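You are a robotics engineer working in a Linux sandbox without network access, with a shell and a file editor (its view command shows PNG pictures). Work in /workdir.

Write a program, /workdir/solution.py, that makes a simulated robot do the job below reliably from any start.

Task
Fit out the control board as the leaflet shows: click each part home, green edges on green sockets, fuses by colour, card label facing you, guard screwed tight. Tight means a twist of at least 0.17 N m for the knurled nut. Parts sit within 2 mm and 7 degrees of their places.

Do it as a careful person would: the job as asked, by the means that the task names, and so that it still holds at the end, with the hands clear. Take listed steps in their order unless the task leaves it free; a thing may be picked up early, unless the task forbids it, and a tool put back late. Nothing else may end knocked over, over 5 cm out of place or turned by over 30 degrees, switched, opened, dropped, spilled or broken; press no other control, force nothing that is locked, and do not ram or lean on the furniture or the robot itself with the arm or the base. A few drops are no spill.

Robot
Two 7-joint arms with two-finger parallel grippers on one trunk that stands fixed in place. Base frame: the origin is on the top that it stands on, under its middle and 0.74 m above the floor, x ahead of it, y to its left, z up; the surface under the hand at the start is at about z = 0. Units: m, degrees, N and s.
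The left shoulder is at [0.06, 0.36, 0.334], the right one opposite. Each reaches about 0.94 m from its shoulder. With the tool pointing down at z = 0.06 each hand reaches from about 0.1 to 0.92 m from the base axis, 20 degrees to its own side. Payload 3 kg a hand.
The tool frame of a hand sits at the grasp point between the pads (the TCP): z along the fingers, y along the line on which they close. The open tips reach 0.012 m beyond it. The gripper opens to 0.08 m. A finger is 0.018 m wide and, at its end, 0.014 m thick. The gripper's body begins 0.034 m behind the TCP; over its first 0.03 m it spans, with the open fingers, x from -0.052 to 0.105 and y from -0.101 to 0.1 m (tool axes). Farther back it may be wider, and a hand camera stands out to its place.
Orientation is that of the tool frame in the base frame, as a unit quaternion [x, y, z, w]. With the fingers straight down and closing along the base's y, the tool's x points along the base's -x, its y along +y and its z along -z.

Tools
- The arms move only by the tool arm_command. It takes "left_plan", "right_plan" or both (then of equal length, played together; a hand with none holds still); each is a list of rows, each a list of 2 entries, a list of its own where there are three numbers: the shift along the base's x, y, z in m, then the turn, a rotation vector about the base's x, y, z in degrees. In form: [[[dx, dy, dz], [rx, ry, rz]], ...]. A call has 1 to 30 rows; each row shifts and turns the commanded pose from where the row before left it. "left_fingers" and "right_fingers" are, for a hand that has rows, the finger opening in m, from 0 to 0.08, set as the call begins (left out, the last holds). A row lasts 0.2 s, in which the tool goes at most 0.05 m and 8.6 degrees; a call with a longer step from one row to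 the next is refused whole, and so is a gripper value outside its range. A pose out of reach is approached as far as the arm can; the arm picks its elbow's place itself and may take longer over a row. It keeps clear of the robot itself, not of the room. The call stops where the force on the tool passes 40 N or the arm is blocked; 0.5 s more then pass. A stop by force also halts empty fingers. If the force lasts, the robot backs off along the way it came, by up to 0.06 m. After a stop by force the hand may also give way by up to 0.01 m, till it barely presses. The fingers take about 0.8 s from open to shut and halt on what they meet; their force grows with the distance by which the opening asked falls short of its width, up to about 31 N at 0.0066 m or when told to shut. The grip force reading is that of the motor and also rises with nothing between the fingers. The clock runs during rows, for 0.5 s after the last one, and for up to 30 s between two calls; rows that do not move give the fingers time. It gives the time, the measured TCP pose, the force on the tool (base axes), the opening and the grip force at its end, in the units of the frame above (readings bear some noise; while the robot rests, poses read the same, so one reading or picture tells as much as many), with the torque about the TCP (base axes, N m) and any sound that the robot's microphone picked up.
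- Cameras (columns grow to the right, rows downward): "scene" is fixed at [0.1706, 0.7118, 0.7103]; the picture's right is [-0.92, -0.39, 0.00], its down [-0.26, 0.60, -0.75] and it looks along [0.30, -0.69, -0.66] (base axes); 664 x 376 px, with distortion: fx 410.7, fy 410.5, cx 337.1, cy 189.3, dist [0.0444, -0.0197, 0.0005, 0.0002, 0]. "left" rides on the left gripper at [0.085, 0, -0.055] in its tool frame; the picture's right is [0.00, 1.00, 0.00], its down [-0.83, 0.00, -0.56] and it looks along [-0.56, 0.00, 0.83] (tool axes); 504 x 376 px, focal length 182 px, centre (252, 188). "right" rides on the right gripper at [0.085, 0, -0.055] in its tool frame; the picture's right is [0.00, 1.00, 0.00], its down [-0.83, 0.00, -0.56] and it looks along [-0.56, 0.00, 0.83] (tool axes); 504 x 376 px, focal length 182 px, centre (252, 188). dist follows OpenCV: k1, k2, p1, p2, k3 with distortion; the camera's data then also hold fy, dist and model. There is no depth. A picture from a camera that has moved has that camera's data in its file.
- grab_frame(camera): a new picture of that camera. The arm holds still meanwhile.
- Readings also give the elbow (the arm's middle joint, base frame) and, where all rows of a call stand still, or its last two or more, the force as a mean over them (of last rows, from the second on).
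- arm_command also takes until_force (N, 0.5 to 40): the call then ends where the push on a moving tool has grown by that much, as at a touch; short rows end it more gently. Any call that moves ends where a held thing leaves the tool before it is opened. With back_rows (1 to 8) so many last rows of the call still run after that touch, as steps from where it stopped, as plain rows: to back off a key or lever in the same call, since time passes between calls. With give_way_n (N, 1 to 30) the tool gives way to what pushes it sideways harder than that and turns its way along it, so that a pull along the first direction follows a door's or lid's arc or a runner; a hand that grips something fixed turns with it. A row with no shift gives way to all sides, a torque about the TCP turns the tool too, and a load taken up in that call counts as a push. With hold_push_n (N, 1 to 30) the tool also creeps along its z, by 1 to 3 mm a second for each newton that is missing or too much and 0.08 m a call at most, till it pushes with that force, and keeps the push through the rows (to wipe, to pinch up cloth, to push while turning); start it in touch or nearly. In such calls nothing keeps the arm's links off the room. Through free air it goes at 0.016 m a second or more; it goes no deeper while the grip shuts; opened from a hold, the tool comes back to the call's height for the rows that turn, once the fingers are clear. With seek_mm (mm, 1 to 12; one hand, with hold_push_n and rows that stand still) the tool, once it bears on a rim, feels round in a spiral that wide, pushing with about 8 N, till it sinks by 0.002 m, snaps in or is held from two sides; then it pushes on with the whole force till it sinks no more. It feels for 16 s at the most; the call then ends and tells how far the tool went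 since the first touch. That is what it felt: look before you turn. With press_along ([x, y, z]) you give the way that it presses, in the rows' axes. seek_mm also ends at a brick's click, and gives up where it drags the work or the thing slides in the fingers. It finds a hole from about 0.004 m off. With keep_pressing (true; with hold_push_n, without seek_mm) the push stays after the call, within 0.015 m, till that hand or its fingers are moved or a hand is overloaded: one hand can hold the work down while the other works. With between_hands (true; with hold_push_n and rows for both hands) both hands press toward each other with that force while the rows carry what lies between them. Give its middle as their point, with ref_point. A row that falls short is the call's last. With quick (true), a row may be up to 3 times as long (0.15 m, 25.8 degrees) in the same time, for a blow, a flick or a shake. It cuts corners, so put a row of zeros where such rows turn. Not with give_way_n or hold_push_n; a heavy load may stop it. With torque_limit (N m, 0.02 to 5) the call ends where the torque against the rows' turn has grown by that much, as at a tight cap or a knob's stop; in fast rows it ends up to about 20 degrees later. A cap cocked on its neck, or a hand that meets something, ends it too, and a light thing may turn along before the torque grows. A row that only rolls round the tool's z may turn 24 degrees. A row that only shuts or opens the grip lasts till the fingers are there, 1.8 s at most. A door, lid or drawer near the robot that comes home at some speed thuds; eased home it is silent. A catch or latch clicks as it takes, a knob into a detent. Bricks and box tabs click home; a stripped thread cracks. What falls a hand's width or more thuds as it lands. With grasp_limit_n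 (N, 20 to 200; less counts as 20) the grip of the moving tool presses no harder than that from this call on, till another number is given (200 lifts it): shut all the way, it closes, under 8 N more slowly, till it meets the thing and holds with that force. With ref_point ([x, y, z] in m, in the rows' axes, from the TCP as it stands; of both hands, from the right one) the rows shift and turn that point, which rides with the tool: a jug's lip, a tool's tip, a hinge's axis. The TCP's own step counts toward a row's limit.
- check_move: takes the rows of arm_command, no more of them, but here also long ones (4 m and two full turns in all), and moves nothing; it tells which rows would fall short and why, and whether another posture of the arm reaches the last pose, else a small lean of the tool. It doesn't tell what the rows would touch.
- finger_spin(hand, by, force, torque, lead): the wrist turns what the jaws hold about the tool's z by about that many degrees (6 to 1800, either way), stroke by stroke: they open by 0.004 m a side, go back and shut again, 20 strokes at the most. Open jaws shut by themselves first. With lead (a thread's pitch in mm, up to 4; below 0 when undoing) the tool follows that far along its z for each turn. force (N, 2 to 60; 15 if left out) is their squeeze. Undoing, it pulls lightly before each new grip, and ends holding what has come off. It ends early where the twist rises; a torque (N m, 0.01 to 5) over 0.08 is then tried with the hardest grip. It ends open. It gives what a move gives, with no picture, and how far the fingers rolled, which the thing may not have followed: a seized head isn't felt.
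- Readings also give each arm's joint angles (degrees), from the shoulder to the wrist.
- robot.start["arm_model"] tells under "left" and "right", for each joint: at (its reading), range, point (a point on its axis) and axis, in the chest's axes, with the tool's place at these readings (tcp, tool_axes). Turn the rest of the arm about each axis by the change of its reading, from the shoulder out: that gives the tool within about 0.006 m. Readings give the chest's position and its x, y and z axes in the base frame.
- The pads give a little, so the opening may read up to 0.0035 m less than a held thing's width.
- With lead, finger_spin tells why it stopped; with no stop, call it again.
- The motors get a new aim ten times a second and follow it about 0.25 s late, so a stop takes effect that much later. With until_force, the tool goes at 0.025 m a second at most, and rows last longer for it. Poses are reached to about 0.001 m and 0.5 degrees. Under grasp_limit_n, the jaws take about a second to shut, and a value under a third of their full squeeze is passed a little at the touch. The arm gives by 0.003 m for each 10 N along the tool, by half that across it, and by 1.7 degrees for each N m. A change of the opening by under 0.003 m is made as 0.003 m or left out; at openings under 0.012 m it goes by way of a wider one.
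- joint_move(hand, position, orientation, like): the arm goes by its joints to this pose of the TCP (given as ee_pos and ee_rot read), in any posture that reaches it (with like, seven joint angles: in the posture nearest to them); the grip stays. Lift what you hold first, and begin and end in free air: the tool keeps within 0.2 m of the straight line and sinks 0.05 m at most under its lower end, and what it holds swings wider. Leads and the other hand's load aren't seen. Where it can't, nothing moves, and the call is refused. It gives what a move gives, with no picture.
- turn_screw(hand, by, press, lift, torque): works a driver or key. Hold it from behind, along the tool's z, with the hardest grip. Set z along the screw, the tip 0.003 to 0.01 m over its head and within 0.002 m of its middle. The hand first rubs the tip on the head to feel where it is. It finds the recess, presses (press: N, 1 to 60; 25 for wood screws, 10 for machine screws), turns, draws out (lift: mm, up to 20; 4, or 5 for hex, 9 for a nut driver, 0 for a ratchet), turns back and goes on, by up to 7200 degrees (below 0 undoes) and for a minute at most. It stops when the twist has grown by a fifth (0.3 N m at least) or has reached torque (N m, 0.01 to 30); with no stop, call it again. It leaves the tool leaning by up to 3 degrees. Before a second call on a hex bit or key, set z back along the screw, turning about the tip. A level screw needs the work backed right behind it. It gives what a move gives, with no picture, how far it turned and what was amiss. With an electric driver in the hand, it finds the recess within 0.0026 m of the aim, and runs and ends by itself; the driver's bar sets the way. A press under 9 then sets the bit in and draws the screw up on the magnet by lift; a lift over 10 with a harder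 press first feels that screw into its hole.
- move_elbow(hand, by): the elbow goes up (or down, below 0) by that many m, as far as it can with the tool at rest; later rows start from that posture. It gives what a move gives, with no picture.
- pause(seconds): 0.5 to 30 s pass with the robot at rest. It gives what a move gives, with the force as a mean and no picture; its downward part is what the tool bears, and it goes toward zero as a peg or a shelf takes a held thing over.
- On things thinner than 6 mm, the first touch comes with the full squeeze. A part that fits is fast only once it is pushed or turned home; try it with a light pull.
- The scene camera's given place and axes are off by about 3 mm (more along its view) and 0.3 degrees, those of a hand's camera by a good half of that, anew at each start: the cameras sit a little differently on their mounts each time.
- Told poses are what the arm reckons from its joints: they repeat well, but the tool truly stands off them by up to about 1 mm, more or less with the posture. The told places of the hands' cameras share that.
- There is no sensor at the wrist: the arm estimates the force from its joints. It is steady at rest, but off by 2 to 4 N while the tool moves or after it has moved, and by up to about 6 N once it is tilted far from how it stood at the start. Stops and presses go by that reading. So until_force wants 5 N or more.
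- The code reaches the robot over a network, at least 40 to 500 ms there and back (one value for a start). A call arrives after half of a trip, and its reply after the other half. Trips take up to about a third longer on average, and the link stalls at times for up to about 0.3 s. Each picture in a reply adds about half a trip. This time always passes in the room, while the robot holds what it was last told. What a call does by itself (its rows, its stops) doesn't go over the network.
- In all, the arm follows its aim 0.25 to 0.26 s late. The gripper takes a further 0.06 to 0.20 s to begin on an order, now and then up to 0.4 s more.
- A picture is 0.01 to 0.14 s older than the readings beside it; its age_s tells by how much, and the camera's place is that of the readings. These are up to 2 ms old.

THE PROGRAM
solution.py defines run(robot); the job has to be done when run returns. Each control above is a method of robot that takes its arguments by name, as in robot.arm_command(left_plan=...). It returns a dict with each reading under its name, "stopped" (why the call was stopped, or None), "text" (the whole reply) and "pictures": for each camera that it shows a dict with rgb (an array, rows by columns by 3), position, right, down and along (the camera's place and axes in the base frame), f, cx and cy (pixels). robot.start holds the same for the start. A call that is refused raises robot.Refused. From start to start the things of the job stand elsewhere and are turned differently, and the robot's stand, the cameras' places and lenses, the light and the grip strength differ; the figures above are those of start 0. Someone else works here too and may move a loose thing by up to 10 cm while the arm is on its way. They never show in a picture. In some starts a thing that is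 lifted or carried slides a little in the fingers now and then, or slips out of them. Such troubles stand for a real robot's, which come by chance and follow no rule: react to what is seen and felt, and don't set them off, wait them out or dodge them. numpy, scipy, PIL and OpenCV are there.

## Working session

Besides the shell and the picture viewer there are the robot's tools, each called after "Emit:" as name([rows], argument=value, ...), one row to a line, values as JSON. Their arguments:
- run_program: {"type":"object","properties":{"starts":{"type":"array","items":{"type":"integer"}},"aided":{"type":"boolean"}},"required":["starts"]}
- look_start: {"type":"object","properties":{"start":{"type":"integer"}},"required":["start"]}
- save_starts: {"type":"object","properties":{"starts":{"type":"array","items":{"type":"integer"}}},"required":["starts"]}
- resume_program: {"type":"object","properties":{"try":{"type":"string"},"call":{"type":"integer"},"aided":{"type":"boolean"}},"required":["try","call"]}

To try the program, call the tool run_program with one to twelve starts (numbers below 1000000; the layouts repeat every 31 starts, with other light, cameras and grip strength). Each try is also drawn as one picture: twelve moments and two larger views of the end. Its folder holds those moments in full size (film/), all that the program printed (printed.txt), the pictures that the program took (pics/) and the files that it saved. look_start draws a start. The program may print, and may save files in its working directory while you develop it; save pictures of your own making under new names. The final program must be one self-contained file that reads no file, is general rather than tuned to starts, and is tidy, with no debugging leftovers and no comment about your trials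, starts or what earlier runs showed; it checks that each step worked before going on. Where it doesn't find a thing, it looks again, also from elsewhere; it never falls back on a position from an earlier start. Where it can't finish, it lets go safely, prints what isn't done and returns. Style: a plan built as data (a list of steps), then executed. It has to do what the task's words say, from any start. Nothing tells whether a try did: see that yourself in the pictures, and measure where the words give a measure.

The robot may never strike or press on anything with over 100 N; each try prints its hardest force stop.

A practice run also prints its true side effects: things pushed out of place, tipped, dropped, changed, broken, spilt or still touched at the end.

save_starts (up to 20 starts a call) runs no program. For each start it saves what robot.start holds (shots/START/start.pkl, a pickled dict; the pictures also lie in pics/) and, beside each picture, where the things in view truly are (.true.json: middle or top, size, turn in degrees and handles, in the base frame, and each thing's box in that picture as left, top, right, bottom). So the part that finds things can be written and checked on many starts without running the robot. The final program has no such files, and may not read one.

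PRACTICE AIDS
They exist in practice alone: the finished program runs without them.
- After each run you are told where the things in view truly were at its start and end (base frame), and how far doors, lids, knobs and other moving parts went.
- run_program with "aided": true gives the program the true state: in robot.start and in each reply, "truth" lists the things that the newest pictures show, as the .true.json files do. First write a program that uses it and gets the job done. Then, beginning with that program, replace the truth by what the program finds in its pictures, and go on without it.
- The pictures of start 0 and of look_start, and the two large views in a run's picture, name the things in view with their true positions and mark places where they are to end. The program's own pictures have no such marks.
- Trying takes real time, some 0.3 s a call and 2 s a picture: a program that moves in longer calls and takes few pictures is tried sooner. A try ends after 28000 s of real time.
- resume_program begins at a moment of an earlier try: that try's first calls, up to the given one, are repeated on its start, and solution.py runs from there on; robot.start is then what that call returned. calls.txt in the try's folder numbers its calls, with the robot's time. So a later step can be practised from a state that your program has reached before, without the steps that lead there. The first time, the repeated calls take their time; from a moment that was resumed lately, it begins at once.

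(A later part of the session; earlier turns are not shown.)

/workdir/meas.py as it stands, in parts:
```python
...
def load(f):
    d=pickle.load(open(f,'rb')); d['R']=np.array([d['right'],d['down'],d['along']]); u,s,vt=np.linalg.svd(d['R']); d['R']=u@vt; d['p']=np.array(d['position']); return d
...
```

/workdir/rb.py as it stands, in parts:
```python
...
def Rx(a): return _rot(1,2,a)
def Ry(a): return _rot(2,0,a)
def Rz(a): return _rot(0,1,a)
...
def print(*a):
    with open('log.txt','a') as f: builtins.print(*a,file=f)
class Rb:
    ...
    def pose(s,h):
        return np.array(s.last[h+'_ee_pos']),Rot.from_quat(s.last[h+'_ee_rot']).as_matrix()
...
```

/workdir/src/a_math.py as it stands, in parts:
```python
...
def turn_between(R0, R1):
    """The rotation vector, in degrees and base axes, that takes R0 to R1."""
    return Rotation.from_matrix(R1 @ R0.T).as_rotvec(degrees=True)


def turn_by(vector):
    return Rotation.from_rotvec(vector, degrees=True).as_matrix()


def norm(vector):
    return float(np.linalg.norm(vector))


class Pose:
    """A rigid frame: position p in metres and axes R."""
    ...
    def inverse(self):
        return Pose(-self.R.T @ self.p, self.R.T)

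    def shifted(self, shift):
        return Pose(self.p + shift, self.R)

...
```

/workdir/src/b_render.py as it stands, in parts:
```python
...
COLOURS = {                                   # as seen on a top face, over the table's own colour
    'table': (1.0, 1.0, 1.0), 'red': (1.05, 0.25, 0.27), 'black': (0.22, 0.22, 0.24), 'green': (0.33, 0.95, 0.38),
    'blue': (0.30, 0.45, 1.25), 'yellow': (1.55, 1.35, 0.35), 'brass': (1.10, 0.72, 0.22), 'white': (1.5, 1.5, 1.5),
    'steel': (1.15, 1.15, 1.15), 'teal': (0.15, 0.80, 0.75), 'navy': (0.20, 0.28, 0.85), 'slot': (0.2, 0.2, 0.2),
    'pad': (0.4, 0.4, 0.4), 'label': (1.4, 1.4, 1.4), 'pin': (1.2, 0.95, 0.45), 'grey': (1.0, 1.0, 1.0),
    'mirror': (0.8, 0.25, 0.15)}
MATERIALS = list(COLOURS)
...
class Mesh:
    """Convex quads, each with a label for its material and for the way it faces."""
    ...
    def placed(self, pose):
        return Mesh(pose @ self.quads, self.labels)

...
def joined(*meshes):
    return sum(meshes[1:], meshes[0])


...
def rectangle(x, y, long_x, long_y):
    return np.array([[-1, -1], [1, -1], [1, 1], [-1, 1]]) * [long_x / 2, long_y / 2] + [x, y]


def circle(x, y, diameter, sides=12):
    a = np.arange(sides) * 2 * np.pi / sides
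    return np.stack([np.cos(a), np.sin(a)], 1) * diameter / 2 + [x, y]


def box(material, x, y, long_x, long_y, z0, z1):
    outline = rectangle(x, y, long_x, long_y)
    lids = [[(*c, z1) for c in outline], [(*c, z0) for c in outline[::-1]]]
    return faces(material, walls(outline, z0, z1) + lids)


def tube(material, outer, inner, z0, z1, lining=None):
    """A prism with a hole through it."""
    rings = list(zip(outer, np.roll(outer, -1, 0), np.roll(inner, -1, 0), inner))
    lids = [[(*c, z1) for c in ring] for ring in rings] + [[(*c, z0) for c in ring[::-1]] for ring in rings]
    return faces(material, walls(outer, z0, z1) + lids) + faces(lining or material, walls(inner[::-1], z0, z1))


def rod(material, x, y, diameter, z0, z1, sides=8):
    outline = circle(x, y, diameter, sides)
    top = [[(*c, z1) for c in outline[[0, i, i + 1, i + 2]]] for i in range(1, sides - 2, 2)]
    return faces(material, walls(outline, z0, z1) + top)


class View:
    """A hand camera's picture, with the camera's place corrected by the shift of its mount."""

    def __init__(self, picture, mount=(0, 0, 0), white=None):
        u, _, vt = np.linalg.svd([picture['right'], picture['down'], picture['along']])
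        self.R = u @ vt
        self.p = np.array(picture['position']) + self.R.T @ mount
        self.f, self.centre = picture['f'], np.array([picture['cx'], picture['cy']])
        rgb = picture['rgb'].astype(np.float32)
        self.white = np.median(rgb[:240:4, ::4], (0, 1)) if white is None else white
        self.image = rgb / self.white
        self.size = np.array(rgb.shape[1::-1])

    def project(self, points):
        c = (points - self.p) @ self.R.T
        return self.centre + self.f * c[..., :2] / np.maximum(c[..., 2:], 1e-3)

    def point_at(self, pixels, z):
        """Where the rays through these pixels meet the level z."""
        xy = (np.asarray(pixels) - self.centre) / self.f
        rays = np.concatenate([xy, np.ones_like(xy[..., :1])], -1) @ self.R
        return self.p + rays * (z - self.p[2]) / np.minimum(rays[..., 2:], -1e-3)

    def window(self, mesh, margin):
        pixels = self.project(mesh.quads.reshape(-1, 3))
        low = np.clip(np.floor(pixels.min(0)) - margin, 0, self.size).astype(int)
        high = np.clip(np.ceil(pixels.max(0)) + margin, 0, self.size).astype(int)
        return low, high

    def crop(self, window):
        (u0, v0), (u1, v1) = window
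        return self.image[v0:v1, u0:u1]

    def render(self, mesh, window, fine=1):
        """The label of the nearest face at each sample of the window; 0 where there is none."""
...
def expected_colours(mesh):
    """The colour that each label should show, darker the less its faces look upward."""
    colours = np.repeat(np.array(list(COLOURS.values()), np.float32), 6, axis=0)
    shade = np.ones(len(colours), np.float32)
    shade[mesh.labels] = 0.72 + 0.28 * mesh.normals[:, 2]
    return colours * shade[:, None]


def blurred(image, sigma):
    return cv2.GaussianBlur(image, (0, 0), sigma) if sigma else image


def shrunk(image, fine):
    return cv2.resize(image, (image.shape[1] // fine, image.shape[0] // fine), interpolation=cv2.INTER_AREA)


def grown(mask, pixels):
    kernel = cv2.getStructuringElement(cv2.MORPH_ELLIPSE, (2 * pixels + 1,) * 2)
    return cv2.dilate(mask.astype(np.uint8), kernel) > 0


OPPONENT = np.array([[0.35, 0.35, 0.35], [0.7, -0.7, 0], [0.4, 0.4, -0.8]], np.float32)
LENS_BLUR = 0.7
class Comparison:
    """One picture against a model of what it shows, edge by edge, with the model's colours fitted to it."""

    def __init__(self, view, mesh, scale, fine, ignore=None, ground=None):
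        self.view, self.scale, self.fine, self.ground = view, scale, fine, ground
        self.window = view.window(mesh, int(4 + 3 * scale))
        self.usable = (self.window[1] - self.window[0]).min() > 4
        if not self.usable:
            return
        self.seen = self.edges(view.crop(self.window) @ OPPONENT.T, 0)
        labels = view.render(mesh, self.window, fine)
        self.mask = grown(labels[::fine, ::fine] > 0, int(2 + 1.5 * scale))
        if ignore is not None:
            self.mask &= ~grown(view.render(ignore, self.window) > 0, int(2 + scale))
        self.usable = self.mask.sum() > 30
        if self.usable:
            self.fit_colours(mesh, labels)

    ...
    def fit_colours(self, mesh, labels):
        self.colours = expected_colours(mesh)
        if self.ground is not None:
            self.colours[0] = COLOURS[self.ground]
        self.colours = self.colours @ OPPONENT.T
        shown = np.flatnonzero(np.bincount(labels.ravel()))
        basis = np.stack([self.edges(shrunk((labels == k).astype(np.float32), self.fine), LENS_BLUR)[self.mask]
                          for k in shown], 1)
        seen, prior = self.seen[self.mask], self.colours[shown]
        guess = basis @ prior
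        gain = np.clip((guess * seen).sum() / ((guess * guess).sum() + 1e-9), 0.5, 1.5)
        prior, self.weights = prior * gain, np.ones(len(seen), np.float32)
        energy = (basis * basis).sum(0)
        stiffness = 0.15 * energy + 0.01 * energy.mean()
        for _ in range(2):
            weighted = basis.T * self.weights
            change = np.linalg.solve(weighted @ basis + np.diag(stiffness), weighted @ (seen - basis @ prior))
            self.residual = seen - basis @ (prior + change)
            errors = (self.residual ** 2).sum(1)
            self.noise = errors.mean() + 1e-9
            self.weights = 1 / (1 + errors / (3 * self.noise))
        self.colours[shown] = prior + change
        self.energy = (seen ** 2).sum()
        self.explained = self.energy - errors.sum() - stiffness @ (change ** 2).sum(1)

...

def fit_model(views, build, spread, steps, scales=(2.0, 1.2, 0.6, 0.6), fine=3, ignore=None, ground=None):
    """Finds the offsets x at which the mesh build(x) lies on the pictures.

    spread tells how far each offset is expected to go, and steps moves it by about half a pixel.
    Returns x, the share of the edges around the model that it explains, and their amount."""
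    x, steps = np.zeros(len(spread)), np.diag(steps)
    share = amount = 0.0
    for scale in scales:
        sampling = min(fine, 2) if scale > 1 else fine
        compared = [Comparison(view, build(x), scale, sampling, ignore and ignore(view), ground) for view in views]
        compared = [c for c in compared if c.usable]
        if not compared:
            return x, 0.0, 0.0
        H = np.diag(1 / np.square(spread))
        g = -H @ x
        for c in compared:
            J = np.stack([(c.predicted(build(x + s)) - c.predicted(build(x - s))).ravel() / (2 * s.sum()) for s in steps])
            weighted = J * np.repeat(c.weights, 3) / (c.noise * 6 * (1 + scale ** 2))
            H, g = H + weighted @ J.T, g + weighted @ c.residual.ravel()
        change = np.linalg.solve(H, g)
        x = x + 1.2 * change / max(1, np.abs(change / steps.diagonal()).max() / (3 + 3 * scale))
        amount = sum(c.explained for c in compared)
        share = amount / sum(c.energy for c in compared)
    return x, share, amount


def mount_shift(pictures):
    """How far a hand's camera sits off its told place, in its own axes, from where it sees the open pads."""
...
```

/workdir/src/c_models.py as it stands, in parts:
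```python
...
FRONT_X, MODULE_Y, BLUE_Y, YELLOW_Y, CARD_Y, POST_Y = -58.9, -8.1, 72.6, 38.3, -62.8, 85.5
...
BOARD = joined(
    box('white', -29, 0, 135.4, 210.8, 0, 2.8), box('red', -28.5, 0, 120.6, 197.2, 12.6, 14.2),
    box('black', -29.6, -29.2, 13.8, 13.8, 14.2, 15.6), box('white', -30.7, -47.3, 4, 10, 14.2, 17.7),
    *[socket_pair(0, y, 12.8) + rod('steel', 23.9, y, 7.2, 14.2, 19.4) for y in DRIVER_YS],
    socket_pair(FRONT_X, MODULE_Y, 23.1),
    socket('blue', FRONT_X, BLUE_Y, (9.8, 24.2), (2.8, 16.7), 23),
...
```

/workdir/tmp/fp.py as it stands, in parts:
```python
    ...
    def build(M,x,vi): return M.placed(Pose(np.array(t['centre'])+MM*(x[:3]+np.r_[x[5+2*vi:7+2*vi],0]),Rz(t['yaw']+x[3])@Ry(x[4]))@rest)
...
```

View /workdir/tmp/m.png

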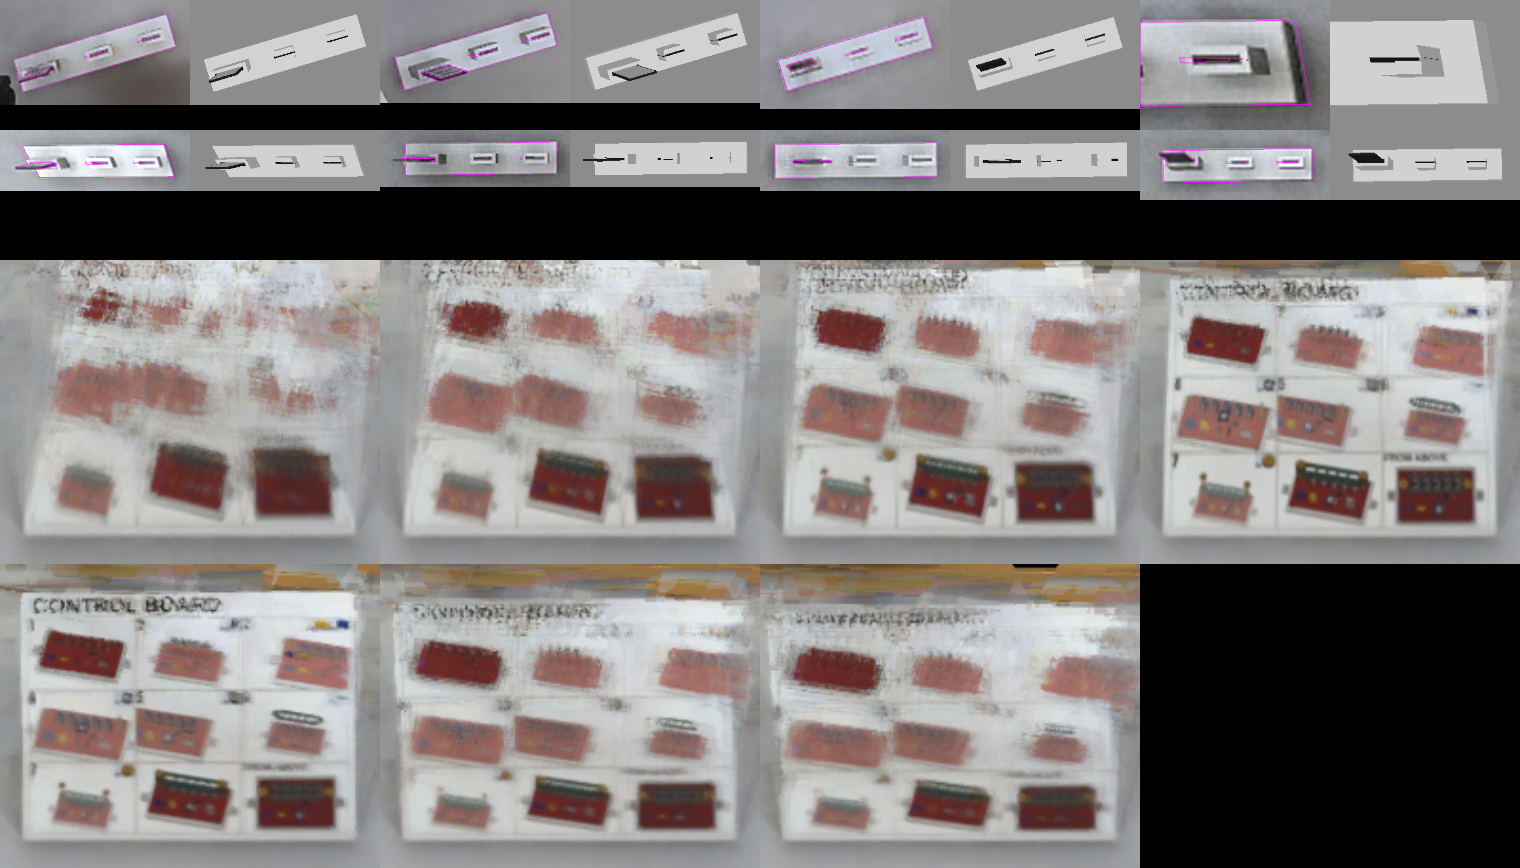

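```bash
cd /workdir; cat >> src/c_models.py <<'EOF'

RACK_FLOOR = 4.8
RACK = joined(box('white', 0, 0, 150, 32, 0, RACK_FLOOR), *[
    tube('white', rectangle(x, 0, long + 6, 10), rectangle(x, 0, long, 3), RACK_FLOOR, top, 'slot')
    for x, long, top in ((-50, 17, 12.5), (0, 17, 12.5), (50, 26, 18))])

LEAFLET_FACE = at(-96.5, 0, 0, Ry(30))          # its z runs up the sheet, which leans away
LEAFLET = joined(box('white', 1, 0, 2, 420, 0, 306).placed(LEAFLET_FACE), box('white', 76, 0, 41, 420, 0, 265))
LEAFLET_PICTURES = [(136, 224, 100, 55), (0, 220, 82, 42), (-155, 217, 88, 45), (139, 130, 110, 55), (19, 130, 95, 52),
                    (-135, 125, 66, 32), (136, 34, 66, 32), (0, 48, 98, 50), (-135, 43, 98, 55)]

ROBOT_BODY = joined(
    rod('black', 0, 0, 104, 0, 330, 12), box('black', -28, 0, 186, 130, 78, 104),
    *[rod('white', 50, y, 190, 0, 420, 12) for y in (-360, 360)])


def pin_rows(apart):
    """The green and the black pin row of a plug-in part."""
    return joined(*[
        joined(box(colour, x, 0, 2.54, 20.4, 6, 8.5), box(colour, x, 0, 2.54, 20.4, 10.1, 12),
               *[box('pin', x, (i - 3.5) * 2.54, 0.9, 0.9, 0, 6) for i in range(8)])
        for colour, x in (('green', -apart / 2), ('black', apart / 2))])


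def fuse_mesh(colour):
    return joined(box(colour, 0, 0, 18.2, 4, 6.4, 17), box(colour, 0, 0, 19, 5, 17, 19.5),
                  *[box('steel', x, 0, 5.3, 0.8, 0, 6.4) for x in (-4.7, 4.7)])


DRIVER_MESH = joined(
    pin_rows(12.7), box('grey', 0, 0, 15.2, 20.4, 8.5, 10.1), box('blue', 0, 0, 9.2, 12.5, 10.1, 13),
    *[box('blue', 0, i * 2.82, 9.2, 1.25, 13, 23.9) for i in range(-2, 3)])
MODULE_MESH = joined(pin_rows(22.9), box('navy', 0, 0, 26, 32, 8.5, 10.1), box('shield', 0, -3, 16, 16, 10.1, 12.8))
CARD_MESH = box('black', 0, 0, 24, 2.1, 0, 32) + box('label', 0, -1.1, 21, 0.1, 8.5, 30.5)
NUT_MESH = tube('brass', circle(0, 0, 24.6, 16), circle(0, 0, 6.4, 16), 0, 14, 'slot')
GUARD_MESH = joined(
    *[box('teal', 0, y, 155, 4.5, 0, 10) for y in (-16.75, 16.75)],
    *[box('teal', x, 0, 3.7, 29, 0, 10) for x in (-75.65, -42.5, -14.2, 14.2, 42.5, 75.65)],
    *[tube('teal', circle(x, 0, 22.6), circle(x, 0, 7.5), 0, 10) for x in (-POST_Y, POST_Y)])


def gripper_mesh(opening):
    """The fingers and the front of the hand, in the tool frame."""
    gap = opening / 2 / MM
    return joined(box('white', 0, 0, 42, 200, -90, -34), *[
        box('pad', 0, side * (gap + 7), 18, 14, -7, 12) + box('white', 0, side * (gap + 15), 21, 22, -36, -7)
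        for side in (-1, 1)])


@dataclass(eq=False)
class Kind:
    """A kind of part. Its frame has z up from its lower end as it sits on the board."""
    name: str
    mesh: Mesh
    rests: list                 # (way it can lie, degrees after which it looks the same again)

    def __post_init__(self):
        self.corners = np.unique(self.mesh.quads.reshape(-1, 3), axis=0)
        self.middle = (self.corners.min(0) + self.corners.max(0)) / 2

    def lying(self, R, spot, level=0.0):
        """The part's pose when it rests at that level, turned by R, with its middle over the spot."""
        x, y = np.asarray(spot[:2]) - (R @ self.middle)[:2]
        return Pose((x, y, level - (self.corners @ R[2]).min()), R)


UPRIGHT = np.eye(3)
FUSE_RESTS = [(Rx(87), 360), (UPRIGHT, 180), (Ry(88), 360)]
DRIVER = Kind('stepper driver', DRIVER_MESH, [(R, 360) for R in (Ry(105) @ Rz(180), Ry(105), UPRIGHT, Rx(180),
                                                                 Rx(105), Rx(-105))])
BLUE_FUSE = Kind('blue fuse', fuse_mesh('blue'), FUSE_RESTS)
YELLOW_FUSE = Kind('yellow fuse', fuse_mesh('yellow'), FUSE_RESTS)
MODULE = Kind('wireless module', MODULE_MESH, [(R, 360) for R in (UPRIGHT, Rx(180), Ry(88), Ry(-88))])
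CARD = Kind('memory card', CARD_MESH, [(Rx(90), 180), (Rx(-90), 360)])
GUARD = Kind('guard', GUARD_MESH, [(UPRIGHT, 180)])
NUT = Kind('knurled nut', NUT_MESH, [(UPRIGHT, 1), (Ry(90), 180)])
SMALL_KINDS = [DRIVER, BLUE_FUSE, YELLOW_FUSE, MODULE, NUT]
BOARD_KIND = Kind('board', BOARD, [(UPRIGHT, 360)])
RACK_KIND = Kind('rack', RACK, [(UPRIGHT, 180)])


@dataclass(eq=False)
class Thing:
    kind: Kind
    pose: Pose
    share: float = 1.0          # of the edges round it that its model explains
    amount: float = 0.0

    @property
    def mesh(self):
        return self.kind.mesh.placed(self.pose)

    @property
    def middle(self):
        return self.pose @ self.kind.middle
EOF
python - <<'EOF'
s=open('/workdir/src/b_render.py').read()
s=s.replace("'mirror': (0.8, 0.25, 0.15)}","'mirror': (0.8, 0.25, 0.15), 'shield': (1.0, 1.0, 1.0)}")
a=s.index("class View:"); b=s.index("    def project(self")
s=s[:a]+'''class View:
    """A picture, over the table's own colour, with its camera and whatever stands in its way."""

    def __init__(self, image, p, R, f, centre, blocker=None):
        self.image, self.p, self.R, self.f, self.centre = image, p, R, f, np.asarray(centre, float)
        self.size = np.array(image.shape[1::-1])
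        self.whole = np.zeros(2, int), self.size
        self.blocker = blocker

'''+s[b:]
s=s.replace("def __init__(self, view, mesh, scale, fine, ignore=None, ground=None):\n        self.view, self.scale, self.fine, self.ground = view, scale, fine, ground","def __init__(self, view, mesh, scale, fine):\n        self.view, self.scale, self.fine = view, scale, fine")
s=s.replace('''        if ignore is not None:
            self.mask &= ~grown(view.render(ignore, self.window) > 0, int(2 + scale))
''','''        if view.blocker is not None:
            hidden = view.render(mesh + Mesh(view.blocker.quads, 0 * view.blocker.labels - 1), self.window) < 0
            self.mask &= ~grown(hidden, int(1 + scale))
''')
s=s.replace('''        self.colours = expected_colours(mesh)
        if self.ground is not None:
            self.colours[0] = COLOURS[self.ground]
        self.colours = self.colours @ OPPONENT.T
''','''        self.colours = expected_colours(mesh) @ OPPONENT.T
        behind = self.mask & (labels[::self.fine, ::self.fine] == 0)
        if behind.any():
            self.colours[0] = OPPONENT @ np.median(self.view.crop(self.window)[behind], 0)
''')
s=s.replace("fine=3, ignore=None, ground=None):","fine=3):").replace("Comparison(view, build(x), scale, sampling, ignore and ignore(view), ground)","Comparison(view, build(x), scale, sampling)")
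open('/workdir/src/b_render.py','w').write(s)
EOF
cat > src/d_seeing.py <<'EOF'


# ---------------------------------------------------------------- finding things

CAMERA = at(85, 0, -55, np.array([[0, 1, 0], [-0.827, 0, -0.5622], [-0.5622, 0, 0.827]]).T)     # in the tool frame
TABLE_LOW, TABLE_HIGH = np.array([0.0, -0.60]), np.array([0.72, 0.68])                         # the part that is searched


def table_colour(pictures):
    return np.median(np.vstack([picture['rgb'][:240:4, ::4].reshape(-1, 3) for picture in pictures]), 0)


def hand_view(picture, opening, mount, white):
    """A hand camera's picture as a View. Its tool attribute is the tool's pose at that moment."""
    u, _, vt = np.linalg.svd([picture['right'], picture['down'], picture['along']])
    R = u @ vt
    tool = Pose(picture['position'], R.T) @ CAMERA.inverse()
    view = View((picture['rgb'] / white).astype(np.float32), picture['position'] + R.T @ mount, R, picture['f'],
                (picture['cx'], picture['cy']), gripper_mesh(opening).placed(tool))
    view.tool = tool
    return view


def contrast(view, others=None):
    """How each pixel differs from the bare table round it, in opponent colours, and where nothing is in the way."""
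    blocker = view.blocker if others is None else view.blocker + others
    clear = ~grown(view.render(blocker, view.whole) > 0, 4)
    light = view.image.mean(2, keepdims=True) + 1e-3
    table = np.ones_like(view.image)
    for tint, low, high, sigma in ((0.16, 0.5, 1.6, 40), (0.10, 0.72, 1.22, 14)):
        ratio = view.image / table
        plain = np.ptp(ratio, axis=2) / ratio.mean(2).clip(0.05) < tint
        weight = (clear & plain & (ratio.mean(2) > low) & (ratio.mean(2) < high)).astype(np.float32)[..., None]
        sums = cv2.resize(blurred(shrunk(np.dstack([view.image * weight, weight]), 4), sigma / 4), tuple(view.size))
        table = (sums[..., :3] + 0.02 * table) / (sums[..., 3:] + 0.02)
    return (view.image / table - 1) @ OPPONENT.T * clear[..., None], clear


def sampled(image, pixels):
    pixels = (pixels - 0.5).astype(np.float32)
    return cv2.remap(image, pixels[..., 0], pixels[..., 1], cv2.INTER_LINEAR)


def matches(view, seen, kinds, spot, reach, level=0.0, step=18, fine=2):
    """Every kind, rest and turn at its best place within reach (pixels) of the spot, the best first."""
    seen = cv2.copyMakeBorder(seen, reach, reach, reach, reach, cv2.BORDER_CONSTANT)
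    found = []
    for kind in kinds:
        for rest, period in kind.rests:
            for yaw in range(0, period, step):
                thing = Thing(kind, kind.lying(Rz(yaw) @ rest, spot, level))
                mesh = thing.mesh
                low, high = window = view.window(mesh, 2)
                if (high - low).min() < 5:
                    continue
                colours = (expected_colours(mesh) - 1) @ OPPONENT.T
                template = blurred(shrunk(np.take(colours, view.render(mesh, window, fine), axis=0), fine), LENS_BLUR)
                around = seen[low[1]:high[1] + 2 * reach, low[0]:high[0] + 2 * reach]
                _, overlap, _, place = cv2.minMaxLoc(cv2.matchTemplate(around, template, cv2.TM_CCORR))
                energy = float((template ** 2).sum()) + 1e-6
                gain = np.clip(overlap / energy, 0.6, 1.3)
                middle = thing.middle
                moved = view.point_at(view.project(middle) + np.array(place) - reach, middle[2])
                thing.pose, thing.amount = thing.pose.shifted(moved - middle), gain * (2 * overlap - gain * energy)
                thing.share = overlap / energy
                found.append(thing)
    return sorted(found, key=lambda thing: -thing.amount)


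def refined(views, thing, rise=0.5, lean=0.0, scales=(1.6, 1.0, 0.6, 0.6), fine=3):
    """The thing fitted to the pictures; it may be off its level by rise (mm) and tipped by lean (degrees)."""
    middle = thing.middle
    pixel = min(norm(view.p - middle) / view.f for view in views)
    turn = np.degrees(pixel / np.linalg.norm(thing.kind.corners - thing.kind.middle, axis=1).max())
    count = 6 if lean else 4

    def posed(x):
        R = turn_by(np.r_[x[4:], 0]) @ Rz(x[3]) if lean else Rz(x[3])
        return Pose(middle + x[:3] * MM, R) @ thing.pose.shifted(-middle)

    steps = np.array([pixel / MM] * 3 + [turn] * 3) * 0.6
    x, share, amount = fit_model(views, lambda x: thing.kind.mesh.placed(posed(x)), [8, 8, rise, 15, lean, lean][:count],
                                 steps[:count], scales, fine)
    return Thing(thing.kind, posed(x), share, amount)


def distinct(things, count):
    """The first few of the things that aren't near copies of one before them."""
    kept = []
    for thing in things:
        if not any(other.kind is thing.kind and norm(turn_between(other.pose.R, thing.pose.R)) < 25
                   and norm(other.middle - thing.middle) < 0.012 for other in kept):
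            kept.append(thing)
        if len(kept) == count:
            break
    return kept


def best_views(views, point, count):
    """The pictures that show the point largest, with nothing of the hand before it."""
    def shows(view):
        u, v = view.project(point).astype(int)
        return 8 < u < view.size[0] - 8 and 8 < v < view.size[1] - 8 and view.clear[v - 6:v + 7, u - 6:u + 7].all()

    return sorted(filter(shows, views), key=lambda view: norm(view.p - point))[:count]


def find_leaflet(views):
    """The leaflet's pose, from the red pictures printed on it."""
    y, z = np.meshgrid(np.arange(-203, 210, 14), np.arange(7, 306, 14))
    red = np.any([(abs(y - py) < wide / 2) & (abs(z - pz) < high / 2) for py, pz, wide, high in LEAFLET_PICTURES], 0)
    points = LEAFLET_FACE @ (np.stack([0 * y, y, z], -1).reshape(-1, 3) * MM)
    weights = red.ravel() - red.mean()
    maps = []
    for view in views:
        redness = (view.image[..., 0] - view.image[..., 1:].max(2)) / (view.image[..., 0] + 0.2)
        maps.append(np.clip(redness * 6 - 0.5, 0, 1) * ~grown(view.render(view.blocker, view.whole) > 0, 3))
    best = np.array([0.60, 0.05, 0.0])
    for spans, counts, sigma in (((0.15, 0.45, 30), (13, 31, 11), 5), ((0.024, 0.03, 6), (9, 7, 7), 2.5),
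                                 ((0.006, 0.01, 2), (5, 5, 5), 1.5)):
        tries = best + list(itertools.product(*[np.linspace(-s, s, n) for s, n in zip(spans, counts)]))
        world = (points @ Rz(tries[:, 2]).transpose(0, 2, 1) + (tries * [1, 1, 0])[:, None]).astype(np.float32)
        scores = sum(sampled(blurred(red_map, sigma), view.project(world)) @ weights for view, red_map in zip(views, maps))
        best = tries[np.argmax(scores)]
    return Pose(best * [1, 1, 0], Rz(best[2]))


def plan_view(views):
    """The pictures merged into one from straight above, two millimetres to the pixel."""
    size = np.round((TABLE_HIGH - TABLE_LOW)[::-1] / 0.002).astype(int)
    middle = (TABLE_HIGH + TABLE_LOW) / 2
    plan = View(np.zeros((size[1], size[0], 3), np.float32), np.r_[middle, 20.0], np.array([[0, 1.0, 0], [1, 0, 0], [0, 0, -1]]),
                20 / 0.002, size / 2)
    points = plan.point_at(np.dstack(np.meshgrid(*map(np.arange, size))) + 0.5, 0.007)
    layers = np.array([sampled(view.seen, view.project(points)) for view in views])
    weights = np.array([(sampled(view.clear.astype(np.float32), view.project(points)) > 0.99)
                        / np.linalg.norm(points - view.p, axis=2) ** 6 for view in views])
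    plan.seen = ((layers * weights[..., None]).sum(0) / (weights.sum(0)[..., None] + 1e-9)).astype(np.float32)
    return plan


def find_large(views, plan, kind, step):
    """The one board, rack or guard anywhere on the table."""
    guesses = matches(plan, plan.seen, [kind], (TABLE_LOW + TABLE_HIGH) / 2, int(plan.size.max() // 2), step=step, fine=1)
    fits = [refined(near, guess, scales=(2.5, 1.5, 0.8, 0.6), fine=2) for guess in distinct(guesses, 2)
            if (near := best_views(views, guess.middle, 2))]
    return max(fits, key=lambda thing: thing.share, default=None)


def oddness(seen):
    """Above 1 where a pixel isn't bare table."""
    return np.max([np.hypot(seen[..., 1], seen[..., 2]) / 0.13, -seen[..., 0] / 0.5, seen[..., 0] / 0.45], 0)


def small_spots(view, known):
    """Where the picture shows something small that none of the known meshes accounts for."""
    odd = (oddness(view.seen) > 1) & ~grown(view.render(known, view.whole) > 0, 1)
    merged = cv2.morphologyEx(odd.astype(np.uint8), cv2.MORPH_CLOSE, np.ones((3, 3), np.uint8))
    _, _, stats, middles = cv2.connectedComponentsWithStats(merged)
    spots = []
    for (_, _, wide, high, area), middle in zip(stats[1:], middles[1:]):
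        spot = view.point_at(middle + 0.5, 0.007)
        pixel = norm(spot - view.p) / view.f / MM
        if area * pixel ** 2 > 35 and max(wide, high) * pixel < 110:
            spots.append(spot)
    return spots


def recognised(views, kinds, spot, level=0.0, rise=0.5, count=4):
    """What lies at the spot, and how, as far as the first picture suggests and all of them bear out."""
    view = views[0]
    reach = int(0.012 * view.f / norm(view.p - spot)) + 1
    guesses = distinct(matches(view, view.seen, kinds, spot, reach, level), count)
    return max((refined(views, guess, rise) for guess in guesses), key=lambda thing: thing.amount, default=None)
EOF
cat > dev.py <<'EOF'
import pickle,glob,time,sys,json
sys.path.insert(0,"/workdir")
for _f in sorted(glob.glob('/workdir/src/[a-z]_*.py')): exec(compile(open(_f).read(),_f,'exec'))
np.set_printoptions(precision=3,suppress=True,linewidth=170)
def pk(f): return pickle.load(open(f,'rb'))
_M={}
def calib(s,c):
    if (s,c) not in _M:
        P=[pk(f'/workdir/sv/{s}/x_s{k}{c}.pkl') for k in range(4)]; _M[s,c]=mount_shift(P),table_colour(P)
    return _M[s,c]
def hand_of(d): return min(('left','right'),key=lambda h:norm(np.array(d['reads'][h+'_ee_pos'])-d['position']))
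def vw(f,s=2):
    d=pk(f); h=hand_of(d); return hand_view(d,d['reads'][h+'_opening'],*calib(s,h[0]))
def truth(s):
    o=[]
    for n in('s1r','s2r','s0r','s3r','s1l','s2l','s0l','s3l'):
        for t in pk(f'/workdir/sv/{s}/x_{n}.pkl')['truth']:
            if not any(t['centre']==u['centre'] for u in o): o.append(t)
    return o
def u8(x): return np.clip(x*140,0,255).astype(np.uint8)[:,:,::-1].copy()
def side(view,mesh,zoom=4,margin=8,win=None):
    w=win or view.window(mesh,margin)
    if (w[1]-w[0]).min()<3: return [np.zeros((10,10,3),np.uint8)]*3
    L=view.render(mesh,w,zoom); col=expected_colours(mesh)
    a=cv2.resize(view.crop(w),None,fx=zoom,fy=zoom,interpolation=cv2.INTER_CUBIC); b=col[L]
    e=(L//6!=np.roll(L//6,1,0))|(L//6!=np.roll(L//6,1,1)); o=a.copy(); o[e]=o[e]*0.3+np.array([1.4,0,1.4])
    return [u8(x) for x in (a,o,b)]
def sheet(ims,cols,name='/workdir/tmp/m.png'):
    H=max(i.shape[0] for i in ims); W=max(i.shape[1] for i in ims); rows=(len(ims)+cols-1)//cols
    out=np.zeros((H*rows,W*cols,3),np.uint8)
    for k,i in enumerate(ims): out[k//cols*H:k//cols*H+i.shape[0],k%cols*W:k%cols*W+i.shape[1]]=i
    cv2.imwrite(name,out); print(out.shape)
def zoomat(v,p,r,size=380,mesh=None):
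    p=np.array(p,float); c=v.project(p); k=v.f*r/((p-v.p)@v.R[2]); A=np.array([[2*k/size,0,c[0]-k-.5+k/size],[0,2*k/size,c[1]-k-.5+k/size]])
    im=cv2.warpAffine(v.image,A,(size,size),flags=cv2.INTER_CUBIC|cv2.WARP_INVERSE_MAP)
    if mesh is not None:
        z=size/2/k; w=View(im,v.p,v.R,v.f*z,(v.centre-c+k)*z); L=w.render(mesh,w.whole)//6
        e=(L!=np.roll(L,1,0))|(L!=np.roll(L,1,1)); im[e]=im[e]*0.3+np.array([1.4,0,1.4])
    return u8(im)
def yaw_of(R): return np.degrees(np.arctan2(R[1,0],R[0,0]))
EOF
cat > tmp/t1.py <<'EOF'
exec(open('/workdir/dev.py').read())
ims=[]
for s in range(int(sys.argv[1]),31,int(sys.argv[2])):
    t0=time.time()
    V=[vw(f'sv/{s}/x_s{k}{c}.pkl',s) for k in range(4) for c in 'lr']; T=truth(s)
    g=lambda nm:[t for t in T if t['name'].startswith(nm) and t['centre'][1]>-.55]
    L=find_leaflet(V); t=g('leaf')[0]; o=f"{s} leaf {((L.p-t['centre'])[:2]*1e3).round()} {yaw_of(L.R)-90-t['yaw']:.0f}"
    for v in V: v.seen,v.clear=contrast(v,ROBOT_BODY+LEAFLET.placed(L))
    plan=plan_view(V); t1=time.time()
    B=find_large(V,plan,BOARD_KIND,10); o+=f" board {((B.pose.p-np.load(f'sv/{s}/board.npy'))*1e3).round(1)} {yaw_of(B.pose.R):.1f} {B.share:.2f}"
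    plan.seen[grown(plan.render(B.mesh,plan.whole)>0,3)]=0
    for k,nm in((GUARD,'driver g'),(RACK_KIND,'slot')):
        G=find_large(V,plan,k,6); t=g(nm)[0]; o+=f" {k.name} {((G.middle-t['centre'])[:2]*1e3).round()} {(yaw_of(G.pose.R)-t['yaw']+90)%180-90:.0f} {G.share:.2f}"
    print(o,'%.1f %.1f'%(t1-t0,time.time()-t1),flush=True)
    ims.append(u8(plan_view(V).seen@np.linalg.inv(OPPONENT.T)+1)[::1])
sheet(ims[:6],2)
EOF
export OMP_NUM_THREADS=1; time python tmp/t1.py 0 2
```

```text
0 leaf [2. 0.] 0 board [ 1.4 -0.  -0.9] -0.0 0.53 guard [ 1. -0.] -1 0.81 rack [-0.  0.] -0 0.40 2.1 7.3
2 leaf [-2. -5.] -1 board [0.9 0.2 0. ] 0.1 0.56 guard [-0.  1.] 0 0.79 rack [ 77. 802.] 86 0.06 2.0 7.5
4 leaf [-1.  0.] 0 board [ 0.4 -0.2  0.6] -0.1 0.62 guard [1. 1.] -0 0.75 rack [ 8. 40.] -1 0.11 2.1 7.4
6 leaf [-4.  0.] 1 board [0.7 0.6 0.3] 0.0 0.59 guard [ 1. -0.] -0 0.76 rack [-0.  0.] -0 0.36 2.0 7.4
8 leaf [-4.  0.] 1 board [ 0.3 -0.1 -1.2] 0.1 0.55 guard [-0. -1.] 0 0.70 rack [-1. -1.] 0 0.41 2.0 7.3
10 leaf [-2.  0.] 1 board [ 1.  -0.6 -0.1] 0.4 0.52 guard [1. 1.] 0 0.79 rack [1. 0.] 1 0.32 2.1 7.3
12 leaf [ 2. -4.] -2 board [ 1.5 -0.  -0.3] -0.1 0.59 guard [1. 1.] 0 0.78 rack [-0.  1.] -0 0.50 1.9 7.1
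14 leaf [-2.  0.] 1 board [ 0.6 -0.4 -0.2] -0.0 0.68 guard [1. 1.] -0 0.77 rack [0. 1.] 0 0.43 2.0 6.9
16 leaf [-11. 127.] 1 board [ 0.6 -0.5 -0.5] -0.0 0.58 guard [2. 0.] -0 0.77 rack [ 1. -0.] -0 0.36 2.0 7.2
18 leaf [-2.  2.] 2 board [ 1.5 -0.5  0.3] 0.0 0.55 guard [ 1. -0.] 0 0.80 rack [247. 662.] -86 0.07 1.9 7.0
20 leaf [ 1. -2.] 0 board [ 1.3 -0.9  0.2] -0.0 0.50 guard [ 0. -0.] -0 0.78 rack [1. 0.] 0 0.42 2.0 7.0
22 leaf [-1. -1.] 0 board [1.2 0.2 1.1] -0.2 0.54 guard [ 0. -0.] -0 0.82 rack [-0.  1.] -1 0.43 2.0 6.9
24 leaf [-6.  1.] 1 board [ 0.4 -0.3  0.6] 0.0 0.56 guard [-2.  0.] 0 0.77 rack [ 69. 751.] 53 0.05 1.8 6.6
26 leaf [ 1. -1.] -1 board [ 1.1  0.2 -0.5] 0.0 0.49 guard [1. 0.] -0 0.77 rack [-1. 44.] -0 0.16 1.8 6.9
28 leaf [2. 0.] 0 board [0.3 0.4 0. ] -0.1 0.59 guard [-0. -0.] 0 0.81 rack [-1.  0.] -1 0.47 1.8 6.7
30 leaf [ 3. -3.] -1 board [ 1.1 -0.2  0.1] 0.1 0.60 guard [0. 0.] -0 0.80 rack [0. 1.] 0 0.34 1.9 6.8
(1080, 1280, 3)
real	2m28.855s
user	2m21.038s
sys	0m5.673s
```

View /workdir/tmp/m.png

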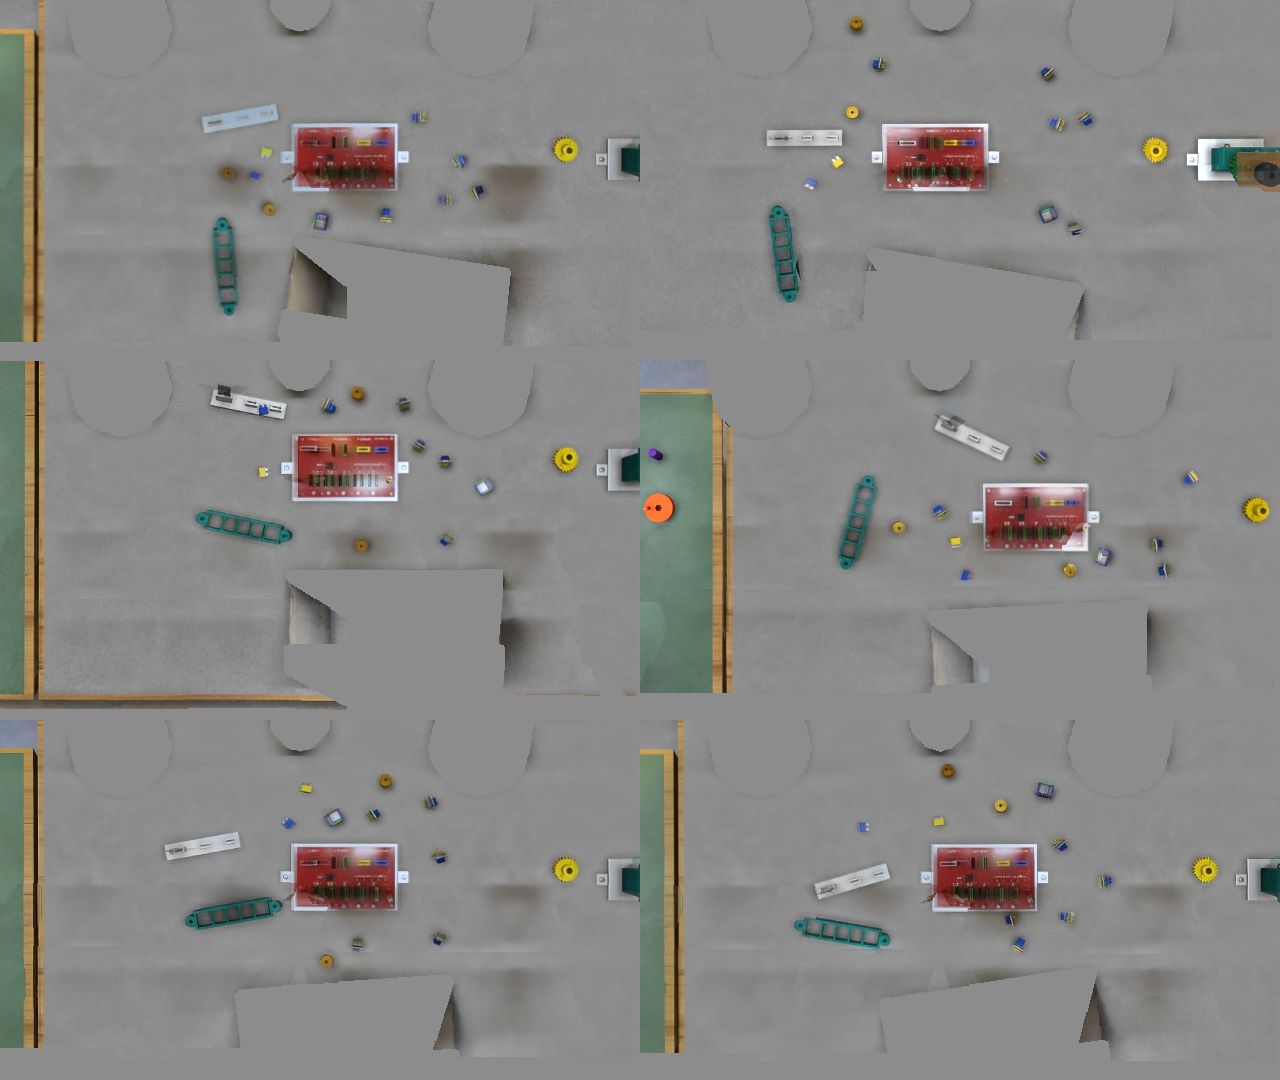

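```bash
cd /workdir; python - <<'EOF'
s=open('/workdir/src/d_seeing.py').read()
a=s.index("def matches("); b=s.index("def refined(")
s=s[:a]+'''def matches(view, kinds, spot, reach, level=0.0, step=18, fine=2):
    """Every kind, rest and turn at its best place within reach (pixels) of the spot, the best first."""
    width = 0.007 * view.f / norm(view.p[:2] - spot[:2]).__class__(np.hypot(norm(view.p[:2] - spot[:2]), view.p[2]))
    seen = (view.seen - blurred(view.seen, width)) * view.clear[..., None]
    seen = cv2.copyMakeBorder(seen, reach, reach, reach, reach, cv2.BORDER_CONSTANT)
    found = []
    for kind in kinds:
        for rest, period in kind.rests:
            for yaw in range(0, period, step):
                thing = Thing(kind, kind.lying(Rz(yaw) @ rest, spot, level))
                mesh, middle = thing.mesh, thing.middle
                low, high = window = view.window(mesh, int(1.5 * width))
                if (high - low).min() < 5:
                    continue
                colours = (expected_colours(mesh) - 1) @ OPPONENT.T
                template = shrunk(np.take(colours, view.render(mesh, window, fine), axis=0), fine)
                template = blurred(template, LENS_BLUR) - blurred(template, width)
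                around = seen[low[1]:high[1] + 2 * reach, low[0]:high[0] + 2 * reach]
                _, overlap, _, place = cv2.minMaxLoc(cv2.matchTemplate(around, template, cv2.TM_CCORR))
                energy = float((template ** 2).sum()) + 1e-6
                gain = np.clip(overlap / energy, 0.5, 1.2)
                moved = view.point_at(view.project(middle) + np.array(place) - reach, middle[2])
                found.append(Thing(kind, thing.pose.shifted(moved - middle), amount=gain * (2 * overlap - gain * energy)))
    return sorted(found, key=lambda thing: -thing.amount)


'''.replace("norm(view.p[:2] - spot[:2]).__class__(np.hypot(norm(view.p[:2] - spot[:2]), view.p[2]))","norm(view.p - spot)")+s[b:]
s=s.replace("matches(view, view.seen, kinds","matches(view, kinds")
s=s.replace("guesses = matches(plan, plan.seen, [kind], (TABLE_LOW + TABLE_HIGH) / 2, int(plan.size.max() // 2), step=step, fine=1)","guesses = matches(plan, [kind], plan.p * [1, 1, 0], int(plan.size.max() // 2), step=step, fine=1)")
s=s.replace("distinct(guesses, 2)","distinct(guesses, 4)")
s=s.replace("    return plan\n","    plan.clear = weights.sum(0) > 0\n    return plan\n")
s=s.replace("((0.16, 0.5, 1.6, 40), (0.10, 0.72, 1.22, 14))","((0.16, 0.5, 1.5, 40), (0.10, 0.72, 1.13, 14))")
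a=s.index("    best = np.array([0.60, 0.05, 0.0])"); b=s.index("def plan_view")
s=s[:a]+'''    best = np.array([[0.60, 0.05, 0.0]])
    for spans, counts, sigma, keep in (((0.15, 0.45, 30), (13, 31, 11), 4, 25), ((0.012, 0.015, 3), (5, 3, 3), 2, 4),
                                       ((0.004, 0.008, 1.5), (5, 5, 5), 1.5, 1)):
        around = list(itertools.product(*[np.linspace(-s, s, n) for s, n in zip(spans, counts)]))
        tries = (best[:, None] + around).reshape(-1, 3)
        world = (points @ Rz(tries[:, 2]).transpose(0, 2, 1) + (tries * [1, 1, 0])[:, None]).astype(np.float32)
        scores = sum(sampled(blurred(red_map, sigma), view.project(world)) @ weights for view, red_map in zip(views, maps))
        best = tries[np.argsort(-scores)[:keep]]
    return Pose(best[0] * [1, 1, 0], Rz(best[0, 2]))


'''+s[b:]
open('/workdir/src/d_seeing.py','w').write(s)
s=open('tmp/t1.py').read()
s=s.replace("L=find_leaflet(V);","S=pk(f'shots/{s}/start.pkl')['pictures']; L=find_leaflet(V);").replace("BOARD_KIND,10","BOARD_KIND,8").replace("    ims.append","    pickle.dump((V,L,B,G),open(f'tmp/sv{s}.pkl','wb')) if 0 else None\n    #").replace("sheet(ims[:6],2)","")
open('tmp/t1.py','w').write(s)
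EOF
export OMP_NUM_THREADS=1; (python tmp/t1.py 0 2 > tmp/o0.txt & python tmp/t1.py 1 2 > tmp/o1.txt; wait); cat tmp/o0.txt tmp/o1.txt | sed 's/board.*guard/ /'
```

```text
0 leaf [ 1. -1.] 0   [ 1. -0.] -1 0.81 rack [-0.  0.] -0 0.40 2.4 9.8
2 leaf [-1. -3.] -1   [-0.  1.] 0 0.79 rack [-0.  0.] -0 0.47 2.5 9.8
4 leaf [-1.  2.] 0   [1. 1.] -0 0.75 rack [-1.  0.] -1 0.22 2.6 10.3
6 leaf [-3.  0.] 1   [ 1. -0.] -0 0.76 rack [-0.  0.] -0 0.36 2.2 9.2
8 leaf [-4.  0.] 2   [-0. -1.] 0 0.70 rack [-1. -1.] 0 0.41 2.2 9.6
10 leaf [-2.  0.] 1   [1. 1.] 0 0.79 rack [1. 0.] 1 0.32 2.5 9.8
12 leaf [ 5. -3.] -1   [1. 1.] 0 0.78 rack [-0.  1.] -0 0.50 2.4 9.5
14 leaf [-0.  0.] 0   [1. 1.] -0 0.77 rack [0. 1.] 0 0.43 2.2 9.9
16 leaf [ 1. -3.] -0   [2. 0.] -0 0.77 rack [ 1. -0.] -0 0.36 2.3 9.6
18 leaf [-2.  3.] 2   [ 1. -0.] 0 0.80 rack [1. 0.] 0 0.27 2.3 10.1
20 leaf [ 2. -3.] -1   [ 0. -0.] -0 0.78 rack [1. 0.] 0 0.42 2.4 10.5
22 leaf [-1.  0.] 0   [ 0. -0.] -0 0.82 rack [-0.  0.] -1 0.44 2.4 9.7
24 leaf [-5.  2.] 2   [-2.  0.] 0 0.77 rack [-0.  1.] -0 0.45 2.3 9.6
26 leaf [ 2. -2.] -1   [1. 0.] -0 0.77 rack [-1.  0.] -1 0.25 2.3 9.7
28 leaf [ 2. -1.] -0   [-0. -0.] 0 0.81 rack [-1.  0.] -1 0.47 2.3 9.6
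30 leaf [ 1. -2.] -1   [0. 0.] -0 0.80 rack [0. 1.] 0 0.34 2.2 9.4
1 leaf [ 3. -1.] -2   [1. 1.] 0 0.72 rack [1. 2.] -0 0.34 2.5 9.5
3 leaf [ 0. -1.] -1   [-0. -1.] 1 0.68 rack [-1. -1.] -0 0.45 2.5 9.3
5 leaf [ 2. -1.] -2   [1. 1.] 0 0.81 rack [0. 3.] -1 0.28 2.7 10.4
7 leaf [-2. -2.] -2   [0. 1.] -0 0.76 rack [-0.  1.] 0 0.54 2.6 9.6
9 leaf [3. 0.] -2   [0. 0.] 0 0.77 rack [-0.  0.] -0 0.46 2.2 9.6
11 leaf [ 2. -3.] -1   [-0. -1.] -1 0.60 rack [1. 1.] -1 0.33 2.3 9.9
13 leaf [-3. -1.] 1   [0. 1.] 0 0.72 rack [0. 1.] -1 0.37 2.2 9.4
15 leaf [ 4. -1.] -2   [ 2. -0.] -0 0.75 rack [ 1. -0.] -1 0.45 2.3 9.7
17 leaf [0. 1.] -1   [0. 0.] 0 0.79 rack [ 388. -462.] 82 0.30 2.3 9.5
19 leaf [-5.  2.] 2   [0. 0.] -0 0.70 rack [-2.  0.] -1 0.23 2.4 9.8
21 leaf [-2. -1.] 1   [ 1. -2.] -0 0.79 rack [ 109. -456.] 76 0.21 2.4 10.1
23 leaf [ 1. -4.] -1   [ 0. -1.] -0 0.76 rack [1. 1.] 0 0.48 2.4 9.9
25 leaf [ 3. -5.] -0   [ 0. -1.] 0 0.78 rack [2. 1.] -1 0.38 2.3 9.6
27 leaf [-5. -2.] -1   [1. 1.] 0 0.80 rack [0. 1.] 0 0.54 2.4 9.7
29 leaf [-1. -6.] -4   [2. 0.] 0 0.83 rack [1. 0.] 0 0.49 2.7 9.9
```

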